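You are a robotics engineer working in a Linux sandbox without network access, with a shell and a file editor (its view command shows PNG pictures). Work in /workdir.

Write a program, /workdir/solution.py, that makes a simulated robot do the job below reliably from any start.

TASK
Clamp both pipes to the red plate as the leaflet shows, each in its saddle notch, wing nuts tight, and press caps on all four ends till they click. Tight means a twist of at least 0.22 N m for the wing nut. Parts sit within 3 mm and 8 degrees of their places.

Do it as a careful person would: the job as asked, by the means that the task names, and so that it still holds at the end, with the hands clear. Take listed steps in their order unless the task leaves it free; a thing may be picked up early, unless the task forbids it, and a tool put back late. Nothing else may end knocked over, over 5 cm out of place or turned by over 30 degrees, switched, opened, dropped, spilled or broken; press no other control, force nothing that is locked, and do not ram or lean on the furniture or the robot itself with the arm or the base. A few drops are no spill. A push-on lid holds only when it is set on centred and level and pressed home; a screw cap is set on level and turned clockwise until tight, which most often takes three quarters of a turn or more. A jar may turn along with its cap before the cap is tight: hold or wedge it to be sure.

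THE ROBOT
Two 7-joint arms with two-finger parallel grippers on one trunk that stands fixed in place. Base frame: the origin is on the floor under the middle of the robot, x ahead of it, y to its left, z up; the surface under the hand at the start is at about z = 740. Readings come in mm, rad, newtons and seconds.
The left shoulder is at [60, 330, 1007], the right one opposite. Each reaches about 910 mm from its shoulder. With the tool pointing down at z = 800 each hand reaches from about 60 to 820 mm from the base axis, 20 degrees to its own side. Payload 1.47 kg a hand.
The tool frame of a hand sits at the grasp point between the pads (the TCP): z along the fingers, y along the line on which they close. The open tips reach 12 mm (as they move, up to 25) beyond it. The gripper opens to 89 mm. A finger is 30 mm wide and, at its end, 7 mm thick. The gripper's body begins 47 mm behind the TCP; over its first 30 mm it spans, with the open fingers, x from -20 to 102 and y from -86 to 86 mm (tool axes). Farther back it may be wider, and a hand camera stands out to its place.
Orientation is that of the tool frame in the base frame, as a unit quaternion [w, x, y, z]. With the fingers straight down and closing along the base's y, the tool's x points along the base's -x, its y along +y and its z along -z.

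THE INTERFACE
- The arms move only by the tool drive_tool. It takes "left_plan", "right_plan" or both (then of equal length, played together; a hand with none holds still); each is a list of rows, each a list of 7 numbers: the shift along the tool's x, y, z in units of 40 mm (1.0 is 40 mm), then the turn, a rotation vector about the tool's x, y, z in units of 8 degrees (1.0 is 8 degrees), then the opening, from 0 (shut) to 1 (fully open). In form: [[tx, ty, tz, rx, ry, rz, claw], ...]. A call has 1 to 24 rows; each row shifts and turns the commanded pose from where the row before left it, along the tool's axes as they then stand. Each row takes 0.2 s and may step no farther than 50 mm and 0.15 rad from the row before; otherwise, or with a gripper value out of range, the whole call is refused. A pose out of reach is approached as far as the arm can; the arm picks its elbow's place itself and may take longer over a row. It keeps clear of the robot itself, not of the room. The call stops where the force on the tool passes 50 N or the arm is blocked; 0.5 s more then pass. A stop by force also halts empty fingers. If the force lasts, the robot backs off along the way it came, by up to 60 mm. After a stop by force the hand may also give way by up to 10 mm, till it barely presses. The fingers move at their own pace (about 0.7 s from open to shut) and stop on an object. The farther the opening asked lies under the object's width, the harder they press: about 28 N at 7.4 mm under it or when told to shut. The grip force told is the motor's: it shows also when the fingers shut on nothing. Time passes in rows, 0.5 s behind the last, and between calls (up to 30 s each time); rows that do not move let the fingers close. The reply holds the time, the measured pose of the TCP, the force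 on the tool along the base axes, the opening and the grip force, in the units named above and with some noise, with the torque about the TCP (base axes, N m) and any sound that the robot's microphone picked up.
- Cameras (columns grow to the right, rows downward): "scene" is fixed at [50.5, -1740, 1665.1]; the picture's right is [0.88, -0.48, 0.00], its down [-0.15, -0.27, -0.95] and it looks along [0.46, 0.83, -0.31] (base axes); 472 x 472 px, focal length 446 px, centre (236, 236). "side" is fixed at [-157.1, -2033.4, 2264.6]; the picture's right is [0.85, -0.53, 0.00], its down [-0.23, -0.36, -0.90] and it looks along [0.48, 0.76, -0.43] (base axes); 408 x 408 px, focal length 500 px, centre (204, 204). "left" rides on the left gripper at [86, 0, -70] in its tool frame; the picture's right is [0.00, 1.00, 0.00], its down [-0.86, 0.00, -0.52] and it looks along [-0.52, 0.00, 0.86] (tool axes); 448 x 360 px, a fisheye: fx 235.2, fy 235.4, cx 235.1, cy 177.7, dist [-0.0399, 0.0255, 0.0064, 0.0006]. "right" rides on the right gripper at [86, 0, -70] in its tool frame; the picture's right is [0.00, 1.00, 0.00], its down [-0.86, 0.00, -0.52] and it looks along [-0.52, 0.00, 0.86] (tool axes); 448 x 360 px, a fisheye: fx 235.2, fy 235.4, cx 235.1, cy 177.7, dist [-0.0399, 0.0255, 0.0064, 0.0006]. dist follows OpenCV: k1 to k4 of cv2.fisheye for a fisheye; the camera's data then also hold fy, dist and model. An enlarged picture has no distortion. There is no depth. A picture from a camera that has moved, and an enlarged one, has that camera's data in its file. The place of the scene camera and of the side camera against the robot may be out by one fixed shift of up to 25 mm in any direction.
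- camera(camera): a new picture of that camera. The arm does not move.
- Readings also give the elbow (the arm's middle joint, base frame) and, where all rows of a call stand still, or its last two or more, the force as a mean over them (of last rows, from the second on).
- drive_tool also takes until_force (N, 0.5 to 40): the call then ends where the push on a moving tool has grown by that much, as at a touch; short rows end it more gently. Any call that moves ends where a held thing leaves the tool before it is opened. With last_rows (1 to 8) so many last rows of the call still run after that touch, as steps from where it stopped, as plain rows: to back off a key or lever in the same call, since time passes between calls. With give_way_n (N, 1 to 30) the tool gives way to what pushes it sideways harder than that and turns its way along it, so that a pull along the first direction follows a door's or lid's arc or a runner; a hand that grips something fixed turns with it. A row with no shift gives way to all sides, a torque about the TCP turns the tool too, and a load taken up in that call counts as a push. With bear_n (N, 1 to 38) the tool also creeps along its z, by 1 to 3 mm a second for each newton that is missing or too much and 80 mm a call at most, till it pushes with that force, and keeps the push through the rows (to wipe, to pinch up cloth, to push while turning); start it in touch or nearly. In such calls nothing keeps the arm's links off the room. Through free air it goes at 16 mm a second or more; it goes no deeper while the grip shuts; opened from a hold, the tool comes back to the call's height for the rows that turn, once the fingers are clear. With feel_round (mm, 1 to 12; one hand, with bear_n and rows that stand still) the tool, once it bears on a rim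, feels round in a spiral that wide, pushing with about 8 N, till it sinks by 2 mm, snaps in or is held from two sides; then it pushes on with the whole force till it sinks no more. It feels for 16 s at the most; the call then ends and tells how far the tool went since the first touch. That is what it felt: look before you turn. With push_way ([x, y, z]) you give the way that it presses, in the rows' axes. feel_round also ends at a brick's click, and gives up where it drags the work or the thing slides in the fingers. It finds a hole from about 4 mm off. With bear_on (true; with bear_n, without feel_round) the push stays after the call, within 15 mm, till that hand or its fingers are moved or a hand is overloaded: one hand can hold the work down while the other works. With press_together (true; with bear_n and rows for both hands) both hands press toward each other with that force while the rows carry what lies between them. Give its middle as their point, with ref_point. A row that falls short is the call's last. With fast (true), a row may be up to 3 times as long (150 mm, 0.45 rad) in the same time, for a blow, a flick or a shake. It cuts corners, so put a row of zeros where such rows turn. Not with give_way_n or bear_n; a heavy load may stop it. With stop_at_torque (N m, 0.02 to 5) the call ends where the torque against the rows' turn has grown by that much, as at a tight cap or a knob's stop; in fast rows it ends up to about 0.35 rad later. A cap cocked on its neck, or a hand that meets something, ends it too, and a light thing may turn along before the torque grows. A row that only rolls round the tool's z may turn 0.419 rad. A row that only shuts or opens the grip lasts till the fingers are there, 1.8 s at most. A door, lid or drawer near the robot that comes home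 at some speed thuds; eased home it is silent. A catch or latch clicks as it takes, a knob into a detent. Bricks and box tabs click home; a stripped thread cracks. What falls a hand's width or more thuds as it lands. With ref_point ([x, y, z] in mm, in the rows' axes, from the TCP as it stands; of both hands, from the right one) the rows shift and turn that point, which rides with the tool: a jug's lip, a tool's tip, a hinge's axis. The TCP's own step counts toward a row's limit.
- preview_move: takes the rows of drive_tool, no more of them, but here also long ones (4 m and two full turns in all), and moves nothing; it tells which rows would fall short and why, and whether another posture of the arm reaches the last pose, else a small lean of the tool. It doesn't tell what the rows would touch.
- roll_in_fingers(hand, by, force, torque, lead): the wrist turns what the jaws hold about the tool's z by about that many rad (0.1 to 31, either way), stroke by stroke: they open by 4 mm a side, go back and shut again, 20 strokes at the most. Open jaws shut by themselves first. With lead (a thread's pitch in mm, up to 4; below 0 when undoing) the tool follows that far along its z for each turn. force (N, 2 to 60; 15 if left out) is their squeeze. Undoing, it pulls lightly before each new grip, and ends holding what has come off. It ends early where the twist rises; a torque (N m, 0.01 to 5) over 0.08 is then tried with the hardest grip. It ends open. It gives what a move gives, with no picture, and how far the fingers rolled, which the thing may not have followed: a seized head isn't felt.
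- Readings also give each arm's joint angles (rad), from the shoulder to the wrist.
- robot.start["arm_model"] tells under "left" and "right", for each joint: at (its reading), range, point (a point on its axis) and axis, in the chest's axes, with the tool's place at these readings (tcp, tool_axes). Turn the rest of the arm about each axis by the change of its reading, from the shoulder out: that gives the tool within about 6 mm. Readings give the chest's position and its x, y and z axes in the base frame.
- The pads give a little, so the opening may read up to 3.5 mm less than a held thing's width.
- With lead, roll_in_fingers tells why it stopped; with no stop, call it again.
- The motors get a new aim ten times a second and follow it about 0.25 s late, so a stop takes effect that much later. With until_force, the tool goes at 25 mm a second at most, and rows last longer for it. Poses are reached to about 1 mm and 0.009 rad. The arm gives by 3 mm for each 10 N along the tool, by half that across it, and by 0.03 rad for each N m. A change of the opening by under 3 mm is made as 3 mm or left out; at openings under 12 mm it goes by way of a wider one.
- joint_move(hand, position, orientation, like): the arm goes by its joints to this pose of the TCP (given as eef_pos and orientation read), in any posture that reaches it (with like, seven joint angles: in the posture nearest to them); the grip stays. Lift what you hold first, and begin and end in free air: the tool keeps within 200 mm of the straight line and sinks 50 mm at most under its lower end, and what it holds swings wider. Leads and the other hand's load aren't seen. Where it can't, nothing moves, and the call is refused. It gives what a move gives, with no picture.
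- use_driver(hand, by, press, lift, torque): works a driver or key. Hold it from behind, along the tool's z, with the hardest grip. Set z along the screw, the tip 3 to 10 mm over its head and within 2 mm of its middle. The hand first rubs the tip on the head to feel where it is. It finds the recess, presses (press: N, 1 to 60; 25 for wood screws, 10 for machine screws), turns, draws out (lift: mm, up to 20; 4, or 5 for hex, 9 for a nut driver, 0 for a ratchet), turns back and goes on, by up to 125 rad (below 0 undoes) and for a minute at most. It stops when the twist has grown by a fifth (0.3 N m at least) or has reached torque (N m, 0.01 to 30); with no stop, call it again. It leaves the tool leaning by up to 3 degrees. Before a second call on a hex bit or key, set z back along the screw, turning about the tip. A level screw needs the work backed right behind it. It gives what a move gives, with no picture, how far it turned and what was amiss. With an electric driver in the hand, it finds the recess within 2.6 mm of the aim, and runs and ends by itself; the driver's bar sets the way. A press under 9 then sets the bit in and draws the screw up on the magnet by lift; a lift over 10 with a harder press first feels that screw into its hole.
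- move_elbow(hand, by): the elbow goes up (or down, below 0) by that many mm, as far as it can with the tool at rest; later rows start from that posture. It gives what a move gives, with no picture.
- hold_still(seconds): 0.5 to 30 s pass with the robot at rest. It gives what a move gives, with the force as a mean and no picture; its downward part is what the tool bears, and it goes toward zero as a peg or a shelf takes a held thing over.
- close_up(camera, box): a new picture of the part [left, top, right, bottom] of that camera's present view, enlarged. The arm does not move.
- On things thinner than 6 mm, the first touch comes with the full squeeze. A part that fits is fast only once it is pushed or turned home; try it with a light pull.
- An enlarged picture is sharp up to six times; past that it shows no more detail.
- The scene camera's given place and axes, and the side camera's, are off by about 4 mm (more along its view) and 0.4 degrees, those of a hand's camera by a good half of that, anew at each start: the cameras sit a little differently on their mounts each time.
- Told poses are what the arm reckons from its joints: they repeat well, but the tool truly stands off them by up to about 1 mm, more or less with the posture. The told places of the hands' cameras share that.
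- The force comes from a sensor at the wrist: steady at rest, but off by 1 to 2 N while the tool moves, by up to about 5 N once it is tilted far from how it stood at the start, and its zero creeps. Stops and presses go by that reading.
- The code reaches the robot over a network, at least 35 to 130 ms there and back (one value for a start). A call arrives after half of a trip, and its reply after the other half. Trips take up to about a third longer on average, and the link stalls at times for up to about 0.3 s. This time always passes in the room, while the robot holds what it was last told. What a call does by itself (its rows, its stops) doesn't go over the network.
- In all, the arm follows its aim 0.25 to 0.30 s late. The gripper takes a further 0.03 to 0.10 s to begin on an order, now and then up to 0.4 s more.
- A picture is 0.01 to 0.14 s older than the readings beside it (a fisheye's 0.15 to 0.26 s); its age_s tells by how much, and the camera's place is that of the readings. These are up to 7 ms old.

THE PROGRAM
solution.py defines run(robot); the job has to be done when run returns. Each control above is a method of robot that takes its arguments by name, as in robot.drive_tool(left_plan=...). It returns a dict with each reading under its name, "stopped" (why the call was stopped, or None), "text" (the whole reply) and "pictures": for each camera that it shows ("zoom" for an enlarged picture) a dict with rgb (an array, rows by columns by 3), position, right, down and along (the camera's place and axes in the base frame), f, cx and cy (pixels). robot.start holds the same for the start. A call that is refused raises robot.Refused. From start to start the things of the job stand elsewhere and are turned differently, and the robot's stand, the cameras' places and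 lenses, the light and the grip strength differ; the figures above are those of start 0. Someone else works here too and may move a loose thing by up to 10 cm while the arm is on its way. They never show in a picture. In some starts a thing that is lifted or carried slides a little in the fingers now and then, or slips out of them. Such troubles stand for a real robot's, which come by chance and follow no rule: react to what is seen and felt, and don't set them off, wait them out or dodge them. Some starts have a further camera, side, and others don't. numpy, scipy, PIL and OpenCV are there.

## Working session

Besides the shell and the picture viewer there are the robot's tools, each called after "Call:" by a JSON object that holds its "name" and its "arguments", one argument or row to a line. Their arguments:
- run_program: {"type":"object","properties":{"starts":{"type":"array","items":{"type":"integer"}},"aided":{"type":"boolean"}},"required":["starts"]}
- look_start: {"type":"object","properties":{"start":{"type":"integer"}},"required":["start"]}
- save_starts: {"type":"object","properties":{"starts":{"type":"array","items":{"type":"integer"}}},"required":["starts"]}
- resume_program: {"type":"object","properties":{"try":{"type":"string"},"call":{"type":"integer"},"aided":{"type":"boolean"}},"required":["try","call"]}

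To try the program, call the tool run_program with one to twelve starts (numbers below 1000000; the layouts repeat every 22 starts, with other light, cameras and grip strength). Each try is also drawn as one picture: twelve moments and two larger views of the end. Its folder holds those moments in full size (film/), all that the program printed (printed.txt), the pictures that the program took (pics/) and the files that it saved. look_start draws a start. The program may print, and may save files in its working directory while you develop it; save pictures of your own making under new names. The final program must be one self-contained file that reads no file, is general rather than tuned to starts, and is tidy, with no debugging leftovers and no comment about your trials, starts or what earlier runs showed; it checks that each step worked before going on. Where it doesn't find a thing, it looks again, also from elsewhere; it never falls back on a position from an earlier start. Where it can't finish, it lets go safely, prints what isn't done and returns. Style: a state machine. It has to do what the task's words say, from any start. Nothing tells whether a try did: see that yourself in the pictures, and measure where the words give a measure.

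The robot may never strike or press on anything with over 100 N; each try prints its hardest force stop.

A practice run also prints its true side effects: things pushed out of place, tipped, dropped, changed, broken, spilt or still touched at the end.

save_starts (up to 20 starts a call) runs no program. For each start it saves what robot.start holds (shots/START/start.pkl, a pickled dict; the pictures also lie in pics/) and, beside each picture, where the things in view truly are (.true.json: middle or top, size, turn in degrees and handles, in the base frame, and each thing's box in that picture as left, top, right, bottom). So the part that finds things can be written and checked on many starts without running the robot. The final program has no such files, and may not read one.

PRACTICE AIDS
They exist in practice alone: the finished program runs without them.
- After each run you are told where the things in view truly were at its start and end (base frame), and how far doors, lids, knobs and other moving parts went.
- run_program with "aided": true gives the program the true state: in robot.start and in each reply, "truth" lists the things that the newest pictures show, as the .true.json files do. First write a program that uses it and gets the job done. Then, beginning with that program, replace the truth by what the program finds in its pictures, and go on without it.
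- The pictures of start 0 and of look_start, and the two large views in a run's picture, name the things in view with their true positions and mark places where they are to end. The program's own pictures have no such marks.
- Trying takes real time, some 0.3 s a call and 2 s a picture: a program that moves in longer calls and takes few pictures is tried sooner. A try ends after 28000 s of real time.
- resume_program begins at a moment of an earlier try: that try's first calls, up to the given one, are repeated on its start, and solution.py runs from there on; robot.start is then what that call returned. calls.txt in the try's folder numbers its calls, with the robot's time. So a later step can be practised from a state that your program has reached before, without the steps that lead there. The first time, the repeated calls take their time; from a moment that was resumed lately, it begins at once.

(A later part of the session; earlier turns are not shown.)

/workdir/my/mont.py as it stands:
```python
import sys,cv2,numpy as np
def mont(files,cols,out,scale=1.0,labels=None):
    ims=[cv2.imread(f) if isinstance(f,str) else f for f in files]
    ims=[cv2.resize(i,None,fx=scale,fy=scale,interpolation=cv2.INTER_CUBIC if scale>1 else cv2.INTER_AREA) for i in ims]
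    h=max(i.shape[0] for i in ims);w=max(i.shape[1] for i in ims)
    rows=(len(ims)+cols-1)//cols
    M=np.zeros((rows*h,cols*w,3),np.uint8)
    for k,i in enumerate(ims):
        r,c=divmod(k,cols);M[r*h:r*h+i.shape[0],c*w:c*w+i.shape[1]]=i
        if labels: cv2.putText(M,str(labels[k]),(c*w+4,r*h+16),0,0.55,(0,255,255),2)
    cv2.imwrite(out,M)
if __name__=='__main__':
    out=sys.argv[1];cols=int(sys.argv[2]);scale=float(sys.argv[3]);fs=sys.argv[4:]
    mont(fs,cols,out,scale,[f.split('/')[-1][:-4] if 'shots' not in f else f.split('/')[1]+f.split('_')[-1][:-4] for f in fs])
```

View /workdir/start0/pics/000_scene.png

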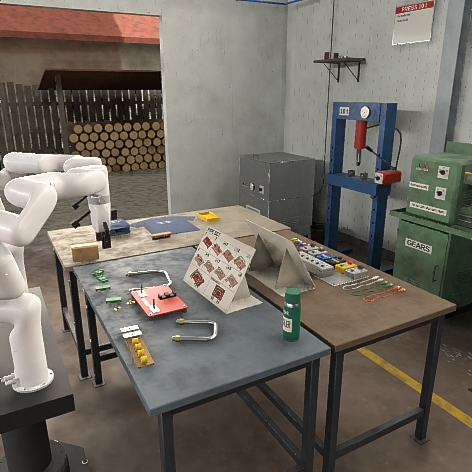

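View /workdir/my/a.png

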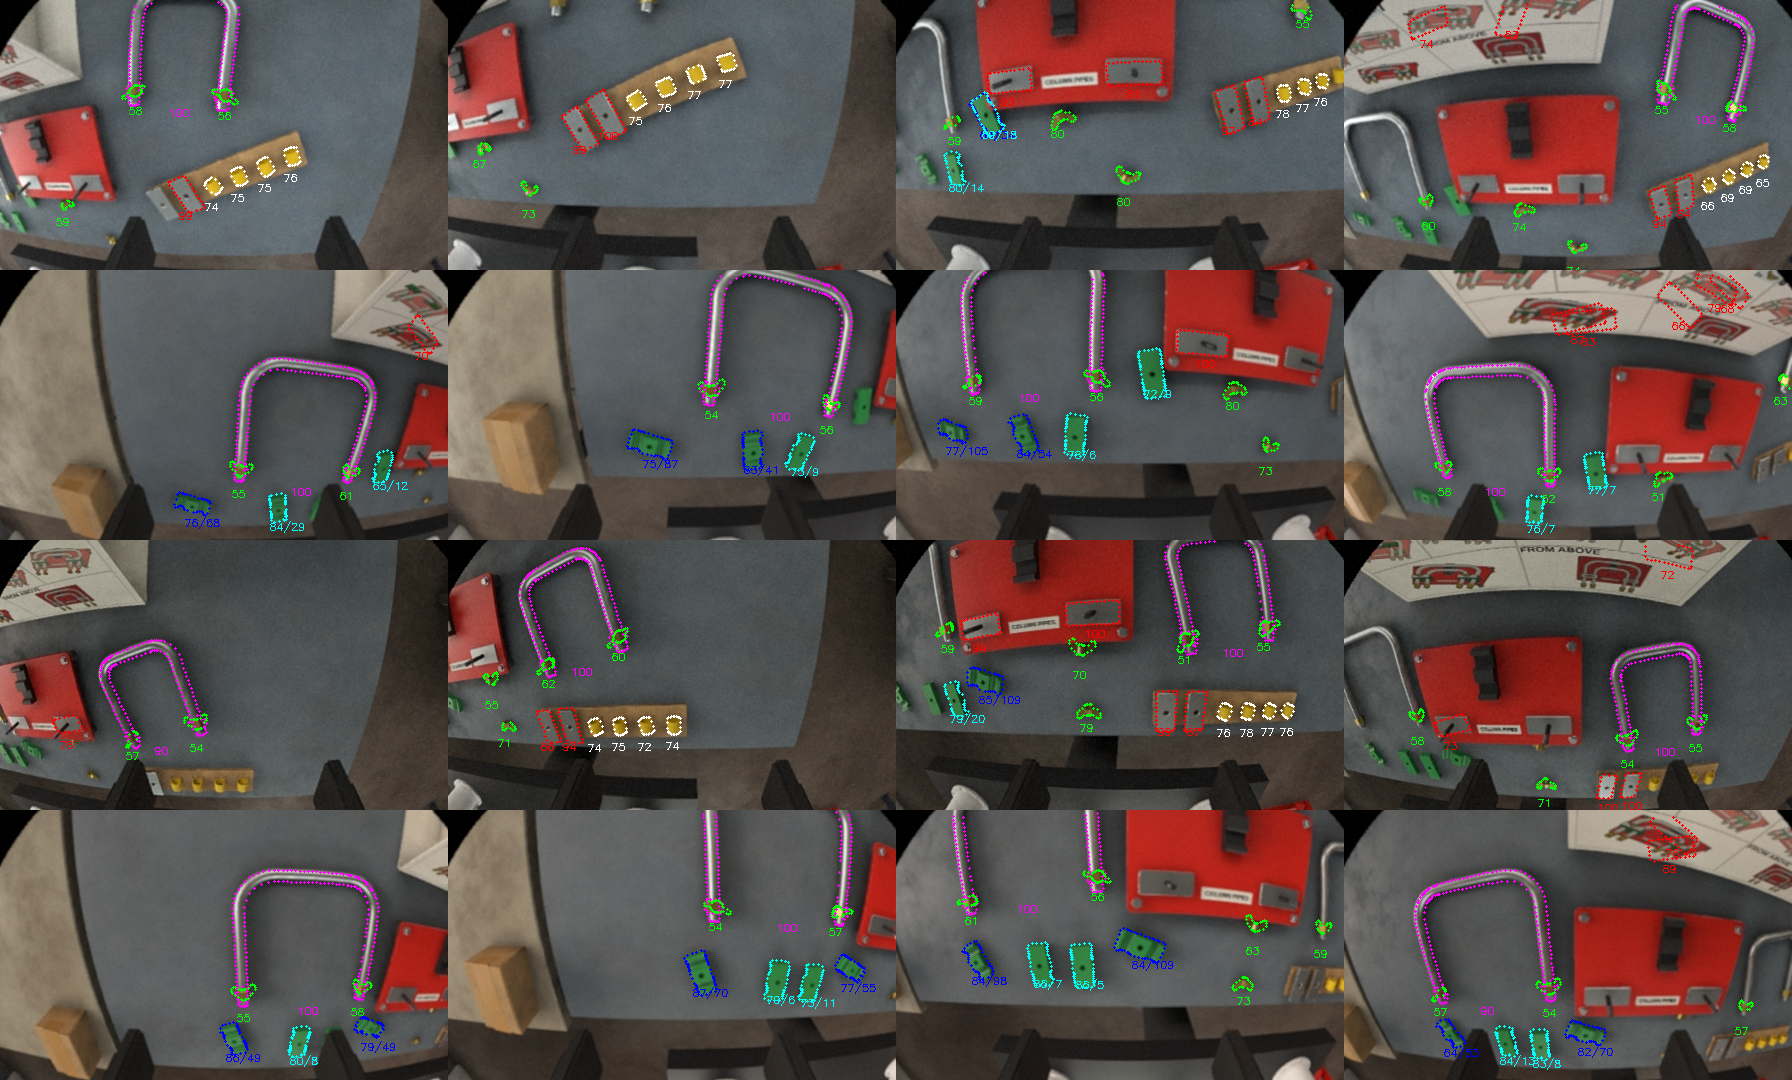

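```bash
cd /workdir; sed -n 80,120p my/lib.py; cat my/lay.py; ls runs/003_start0/pics runs/004_start0/pics runs/005_start0/pics | grep png | tr '\n' ' '; cat runs/011_start0/printed.txt | cut -c1-260; cat runs/012_start0/printed.txt | cut -c1-260
```

```text
        s.pt=np.array(m['point'])+o;s.ax=np.array([unit(a) for a in m['axis']]);s.tcp=np.array(m['tcp'])+o;s.R=np.array(m['tool_axes']).T
    def fk(s,q,jac=False):
        R=np.eye(3);t=np.zeros(3);A=[];P=[]
        Q=Rot.from_rotvec(s.ax*(q-s.at)[:,None]).as_matrix()
        for i in range(7):
            A.append(R@s.ax[i]);P.append(R@s.pt[i]+t)
            t=t+R@(s.pt[i]-Q[i]@s.pt[i]);R=R@Q[i]
        p=R@s.tcp+t
        if jac:
            A=np.array(A);P=np.array(P);return p,R@s.R,np.r_[np.cross(A,p-P).T,A.T],P
        return p,R@s.R
    def ik(s,p,R,q0,n=60):
        q=np.array(q0,float)
        for i in range(n):
            a,B,J,_=s.fk(q,True);e=np.r_[(p-a)/200,Rot.from_matrix(R@B.T).as_rotvec()];J[:3]/=200
            if np.abs(e).max()<1e-4:break
            dq=J.T@np.linalg.solve(J@J.T+1e-3*np.eye(6),e);dq*=min(1,0.3/np.abs(dq).max())
            q=np.clip(q+dq,s.rng[:,0],s.rng[:,1])
        return q,np.abs(e).max()
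from fit import *
ims=[]
for s in range(20):
    st=pickle.load(open(f'/workdir/shots/{s}/start.pkl','rb'))['pictures']
    X,Y=np.meshgrid(np.arange(850,250,-2.5),np.arange(680,-680,-2.5),indexing='ij')
    out=np.zeros(X.shape+(3,),np.uint8)
    for h,m in (('left',Y>0),('right',Y<=0)):
        cam=st[h];uv=project(cam,np.c_[X.ravel(),Y.ravel(),np.full(X.size,750)]).astype(np.float32).reshape(*X.shape,2)
        o=cv2.remap(cam['rgb'],uv[...,0],uv[...,1],cv2.INTER_CUBIC);out[m]=o[m]
    ims.append(out[:,:,::-1].copy())
mont(ims,3,'a.png',1.0,list(range(20)))
000_left.png 000_right.png 000_scene.png 000_side.png 001_zoom.png 002_zoom.png 003_zoom.png 004_zoom.png 005_zoom.png 000_left.png 000_right.png 000_scene.png 000_side.png 003_right.png 004_zoom.png 005_zoom.png 006_zoom.png 007_zoom.png 008_zoom.png 009_zoom.png 010_zoom.png 013_right.png 014_zoom.png 015_zoom.png 016_zoom.png 017_zoom.png 019_right.png 020_zoom.png 022_right.png 023_zoom.png 026_right.png 027_zoom.png 029_right.png 030_zoom.png 032_right.png 033_zoom.png 037_left.png 038_zoom.png 041_left.png 042_zoom.png 044_left.png 045_zoom.png 000_left.png 000_right.png 000_scene.png 000_side.png 003_right.png 004_zoom.png 005_zoom.png 006_zoom.png 007_zoom.png 010_right.png 011_zoom.png 012_zoom.png 013_zoom.png 014_zoom.png 016_right.png 017_zoom.png 018_zoom.png 019_zoom.png 020_zoom.png 022_right.png 023_zoom.png 024_zoom.png 025_zoom.png 026_zoom.png 031_right.png 032_zoom.png 033_zoom.png 034_zoom.png 035_zoom.png 039_right.png 040_zoom.png 042_right.png 043_zoom.png 047_right.png 048_zoom.png 050_right.png 051_zoom.png 053_right.png 054_zoom.png 060_right.png 061_zoom.png 063_right.png 064_zoom.png 066_right.png 067_zoom.png 073_right.png 074_zoom.png 076_right.png 077_zoom.png 079_right.png 080_zoom.png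 085_left.png 086_zoom.png 088_left.png 089_zoom.png 092_left.png 093_zoom.png 097_left.png 098_zoom.png 101_left.png 102_zoom.png 104_left.png 105_zoom.png 108_left.png 109_zoom.png 114_left.png 115_zoom.png 117_left.png 118_zoom.png 121_left.png 122_zoom.png 124_left.png 125_zoom.png 130_left.png 131_zoom.png 133_left.png 134_zoom.png 136_left.png 137_zoom.png 140_left.png 141_zoom.png left calibrated [ 0.22  0.55 -3.93] [-0.19 -0.22  0.09] [607.2    0.94 766.88] 0.24 0.85
right calibrated [ 0.02  2.53 -3.64] [-0.06  0.   -0.3 ] [606.41   1.57 766.72] 0.01 0.79
calls 37
nut 0.8644542694091797 [424.59  43.64 749.42] rv [ 40.75  87.39 -38.  ]
0.8818181818181818 [424.66  43.41 749.37] rv [ 40.47  87.49 -37.74]
twist -93.12408117112673
0.46701846965699206 [424.65  43.52 749.29] rv [ 39.87  85.01 -38.28] z 8.57020882548602 axis [ 0.64 -0.76 -0.03] wing [0.76 0.64 0.01]
left 0.0
w 27.6
gripped F [-0.92 -0.42  3.03] T [-0.04, -0.01, -0.01] w 27.6 g 0.1 p [438.1  28.2 765.7]
lifted F [-0.12  0.07  0.02] T [0.0, 0.0, -0.01] w 27.6 g 0.1 p [438.   27.4 874.1]
held [-20.09   0.    15.11] rv [-125.37    0.41 -128.79] -> [-16.12   0.17  18.55] rv [-134.62   -0.13 -118.08] 0.12389380530973451
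75 60 every row is in reach
75 45 every row is in reach
75 30 every row is in reach
75 0 every row is in reach
[-0.288, 0.344, 0.846, 2.424, -3.046, 0.831, 2.834]
[-18.35   3.09  20.09] rv [-127.71    2.41 -125.32] 0.18095238095238095
left 2.931801875616884
down F [0.05 0.17 0.61] T [-0.09, 0.06, -0.01] w 27.6 g 0.1 p [537.8 -25.7 788. ]
calls 71
pipe 0.7368421052631579 [ 599.33 -271.42  751.59] rv [  0.     0.   -28.37]
free F [0.02 0.1  0.01] T [-0.02, 0.02, -0.01] w 35.7 g 0.1 p [ 708.9 -258.3  795.2]
0.0
15.7
grip F [-0.41  0.4   3.36] T [-0.16, -0.2, -0.02] w 15.7 g 27.9 p [ 709.5 -258.2  766.2]
leg 5 F [-0.05  0.18 -2.72] T [0.12, -0.11, -0.01] w 15.7 g 27.8 p [ 709.1 -258.2  768.6]
leg 15 F [ 0.05  0.12 -2.67] T [0.13, -0.09, -0.01] w 15.7 g 27.9 p [ 709.  -258.2  779.4]
leg 40 F [-0.05  0.23 -2.65] T [0.12, -0.11, -0.01] w 15.7 g 27.6 p [ 709.2 -258.1  804.4]
 F [-0.05  0.17 -2.61] T [0.13, -0.1, -0.01] w 15.7 g 27.9 p [ 709.2 -258.   804.4]
0.0
free F [ 0.2   0.11 -0.01] T [-0.02, 0.02, -0.01] w 36.0 g 0.0 p [ 722.3 -338.9  795.4]
0.0
16.1
grip F [-0.1  -0.17  3.56] T [0.14, -0.07, 0.04] w 16.1 g 27.6 p [ 722.3 -338.4  766.3]
bar 5 F [ 0.02  0.09 -2.56] T [-0.07, -0.11, -0.01] w 16.1 g 28.3 p [ 722.  -338.7  768.7]
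bar 15 F [-0.03  0.08 -2.74] T [-0.09, -0.14, -0.01] w 16.1 g 28.1 p [ 722.1 -338.4  779.4]
bar 40 F [ 0.15 -0.02 -2.75] T [-0.08, -0.12, 0.0] w 16.1 g 28.6 p [ 722.9 -338.8  804.7]
 F [ 0.15 -0.01 -2.75] T [-0.06, -0.12, 0.0] w 16.1 g 27.9 p [ 722.9 -338.8  804.6]
0.0
every row is in reach
pipe 0.6956521739130435 [566.78 274.81 752.18] rv [  0.09   0.95 -10.6 ]
free F [ 0.06 -0.03 -0.01] T [0.0, 0.01, -0.02] w 30.1 g 0.0 p [689.5 358.8 808. ]
0.0
16.1
grip F [-0.06  0.08  0.36] T [-0.05, -0.24, -0.11] w 16.1 g 28.2 p [689.5 358.7 767.5]
leg F [ 0.34  0.66 -1.9 ] T [0.05, -0.03, 0.05] w 16.1 g 27.6 p [689.5 358.4 807.3]
0.0
16.1
grip F [-0.09 -0.09  0.37] T [0.08, -0.17, 0.01] w 16.1 g 18.3 p [689.6 357.8 767. ]
leg F [ 0.    0.45 -1.99] T [0.02, -0.03, -0.05] w 16.1 g 18.1 p [690.  358.2 807.1]
0.0
free F [ 0.12  0.01 -0.25] T [0.01, 0.01, -0.02] w 30.4 g 0.0 p [751.8 273.3 805.4]
0.0
16.1
grip F [-0.46  0.12  0.5 ] T [-0.03, -0.02, -0.02] w 16.1 g 28.4 p [751.4 273.  766.2]
bar F [ 0.32 -0.05 -1.58] T [-0.14, 0.07, 0.04] w 16.1 g 27.5 p [750.6 273.4 806.9]
0.0
16.1
grip F [-0.49 -0.02  0.37] T [0.02, 0.02, -0.03] w 16.1 g 17.3 p [750.1 273.3 765.5]
bar F [-0.29 -0.17 -2.41] T [-0.02, -0.05, -0.04] w 16.1 g 18.0 p [750.9 273.5 805.4]
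0.0
```

```bash
cd /workdir/my; python3 lay.py; cp a.png lay.png; python3 mont.py b.png 4 1.0 ../runs/004_start0/pics/00{4,5,6,7,8,9}_zoom.png ../runs/004_start0/pics/010_zoom.png ../runs/004_start0/pics/014_zoom.png
```

```text
(no output)
```

View /workdir/my/lay.png

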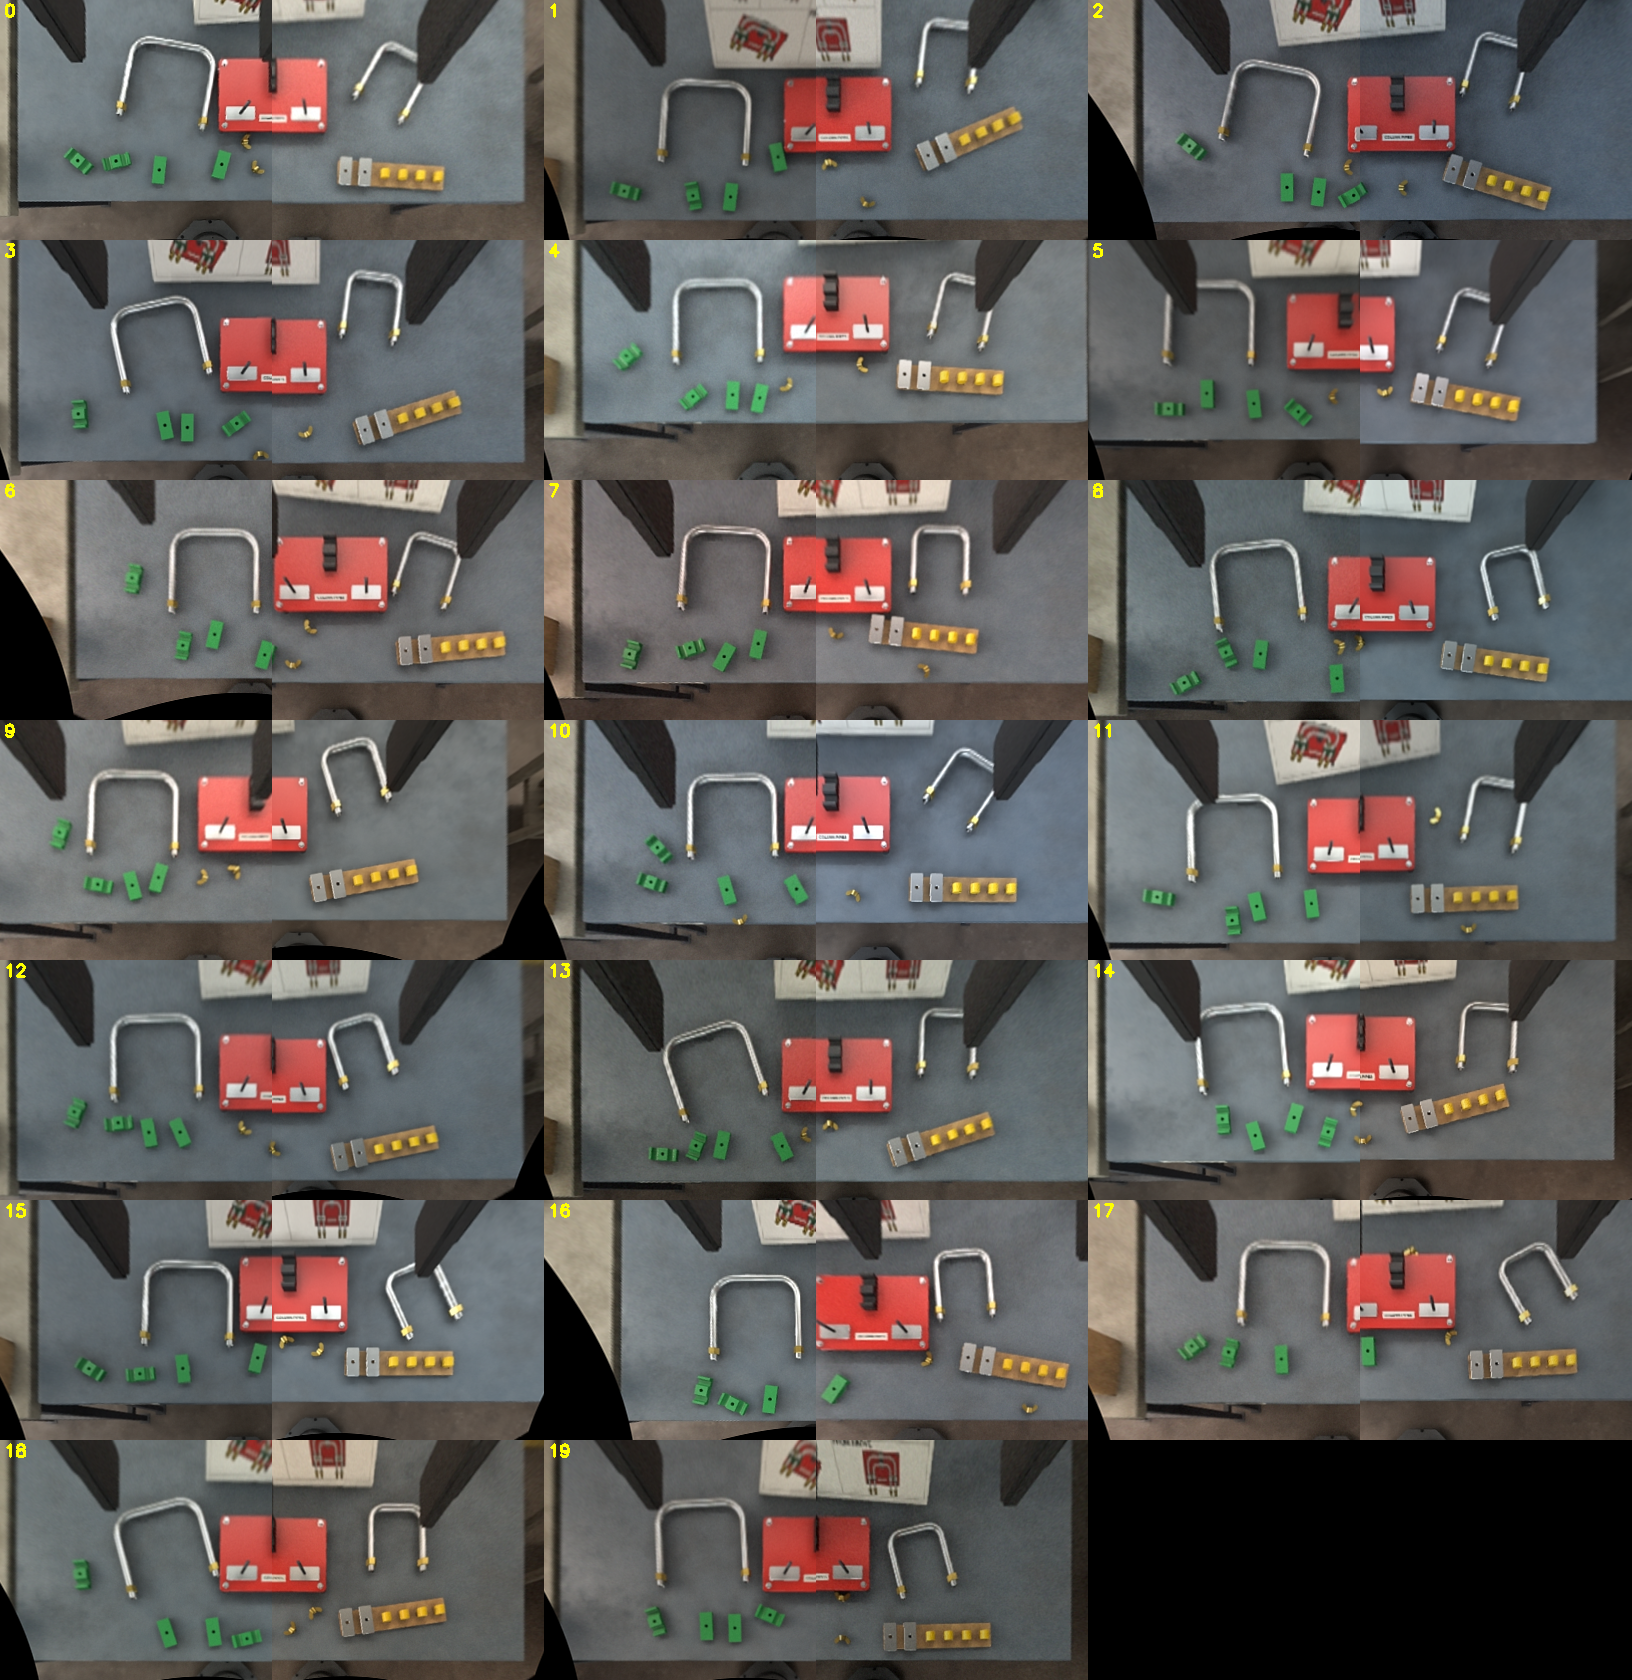

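View /workdir/my/b.png

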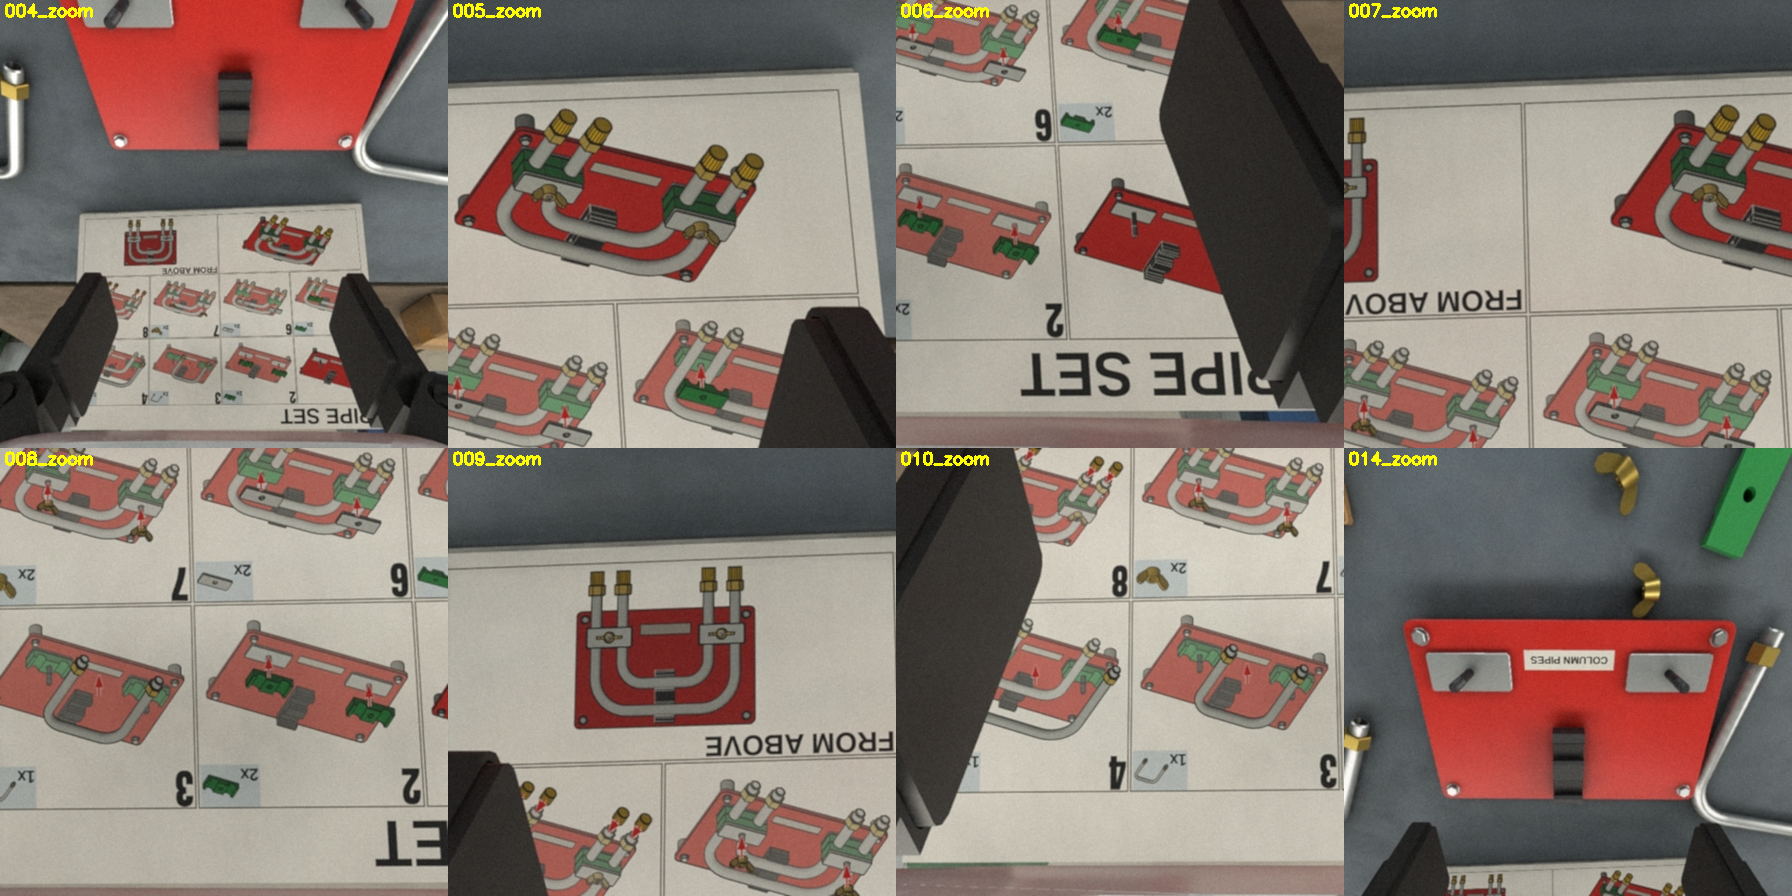

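```bash
cd /workdir/my; python3 mont.py b.png 5 0.8 ../runs/005_start0/pics/0{11,12,13,14,17,18,19,20,23,24,25,26,32,33,34,35,40,43,48,51}_zoom.png
```

```text
(no output)
```

View /workdir/my/b.png

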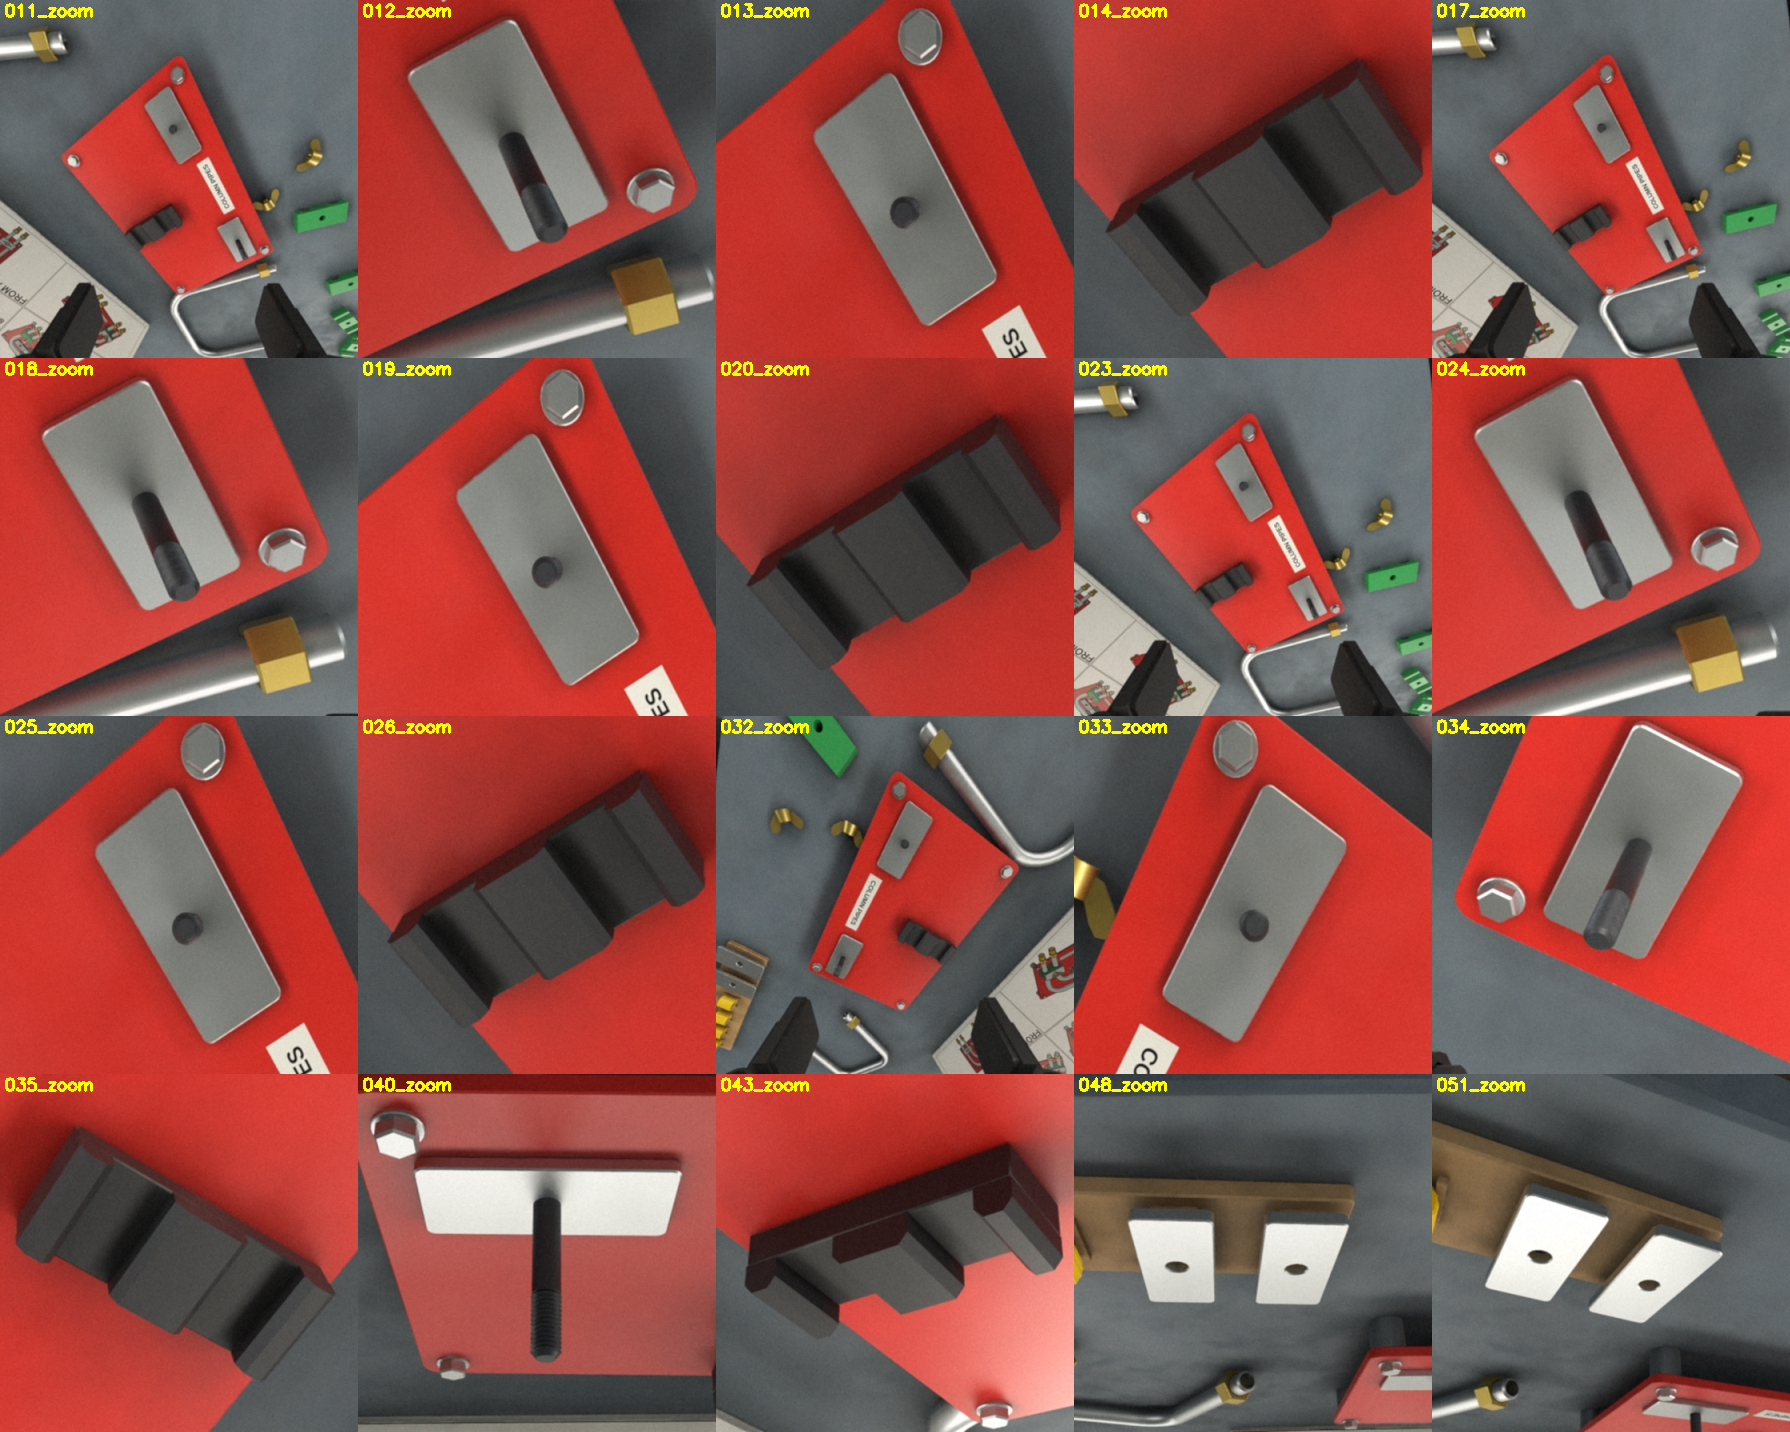

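```bash
cd /workdir/my; python3 mont.py b.png 5 0.7 ../runs/005_start0/pics/{054,061,064,067,074,077,080,086,089,093,098,102,105,109,115}_zoom.png
```

```text
(no output)
```

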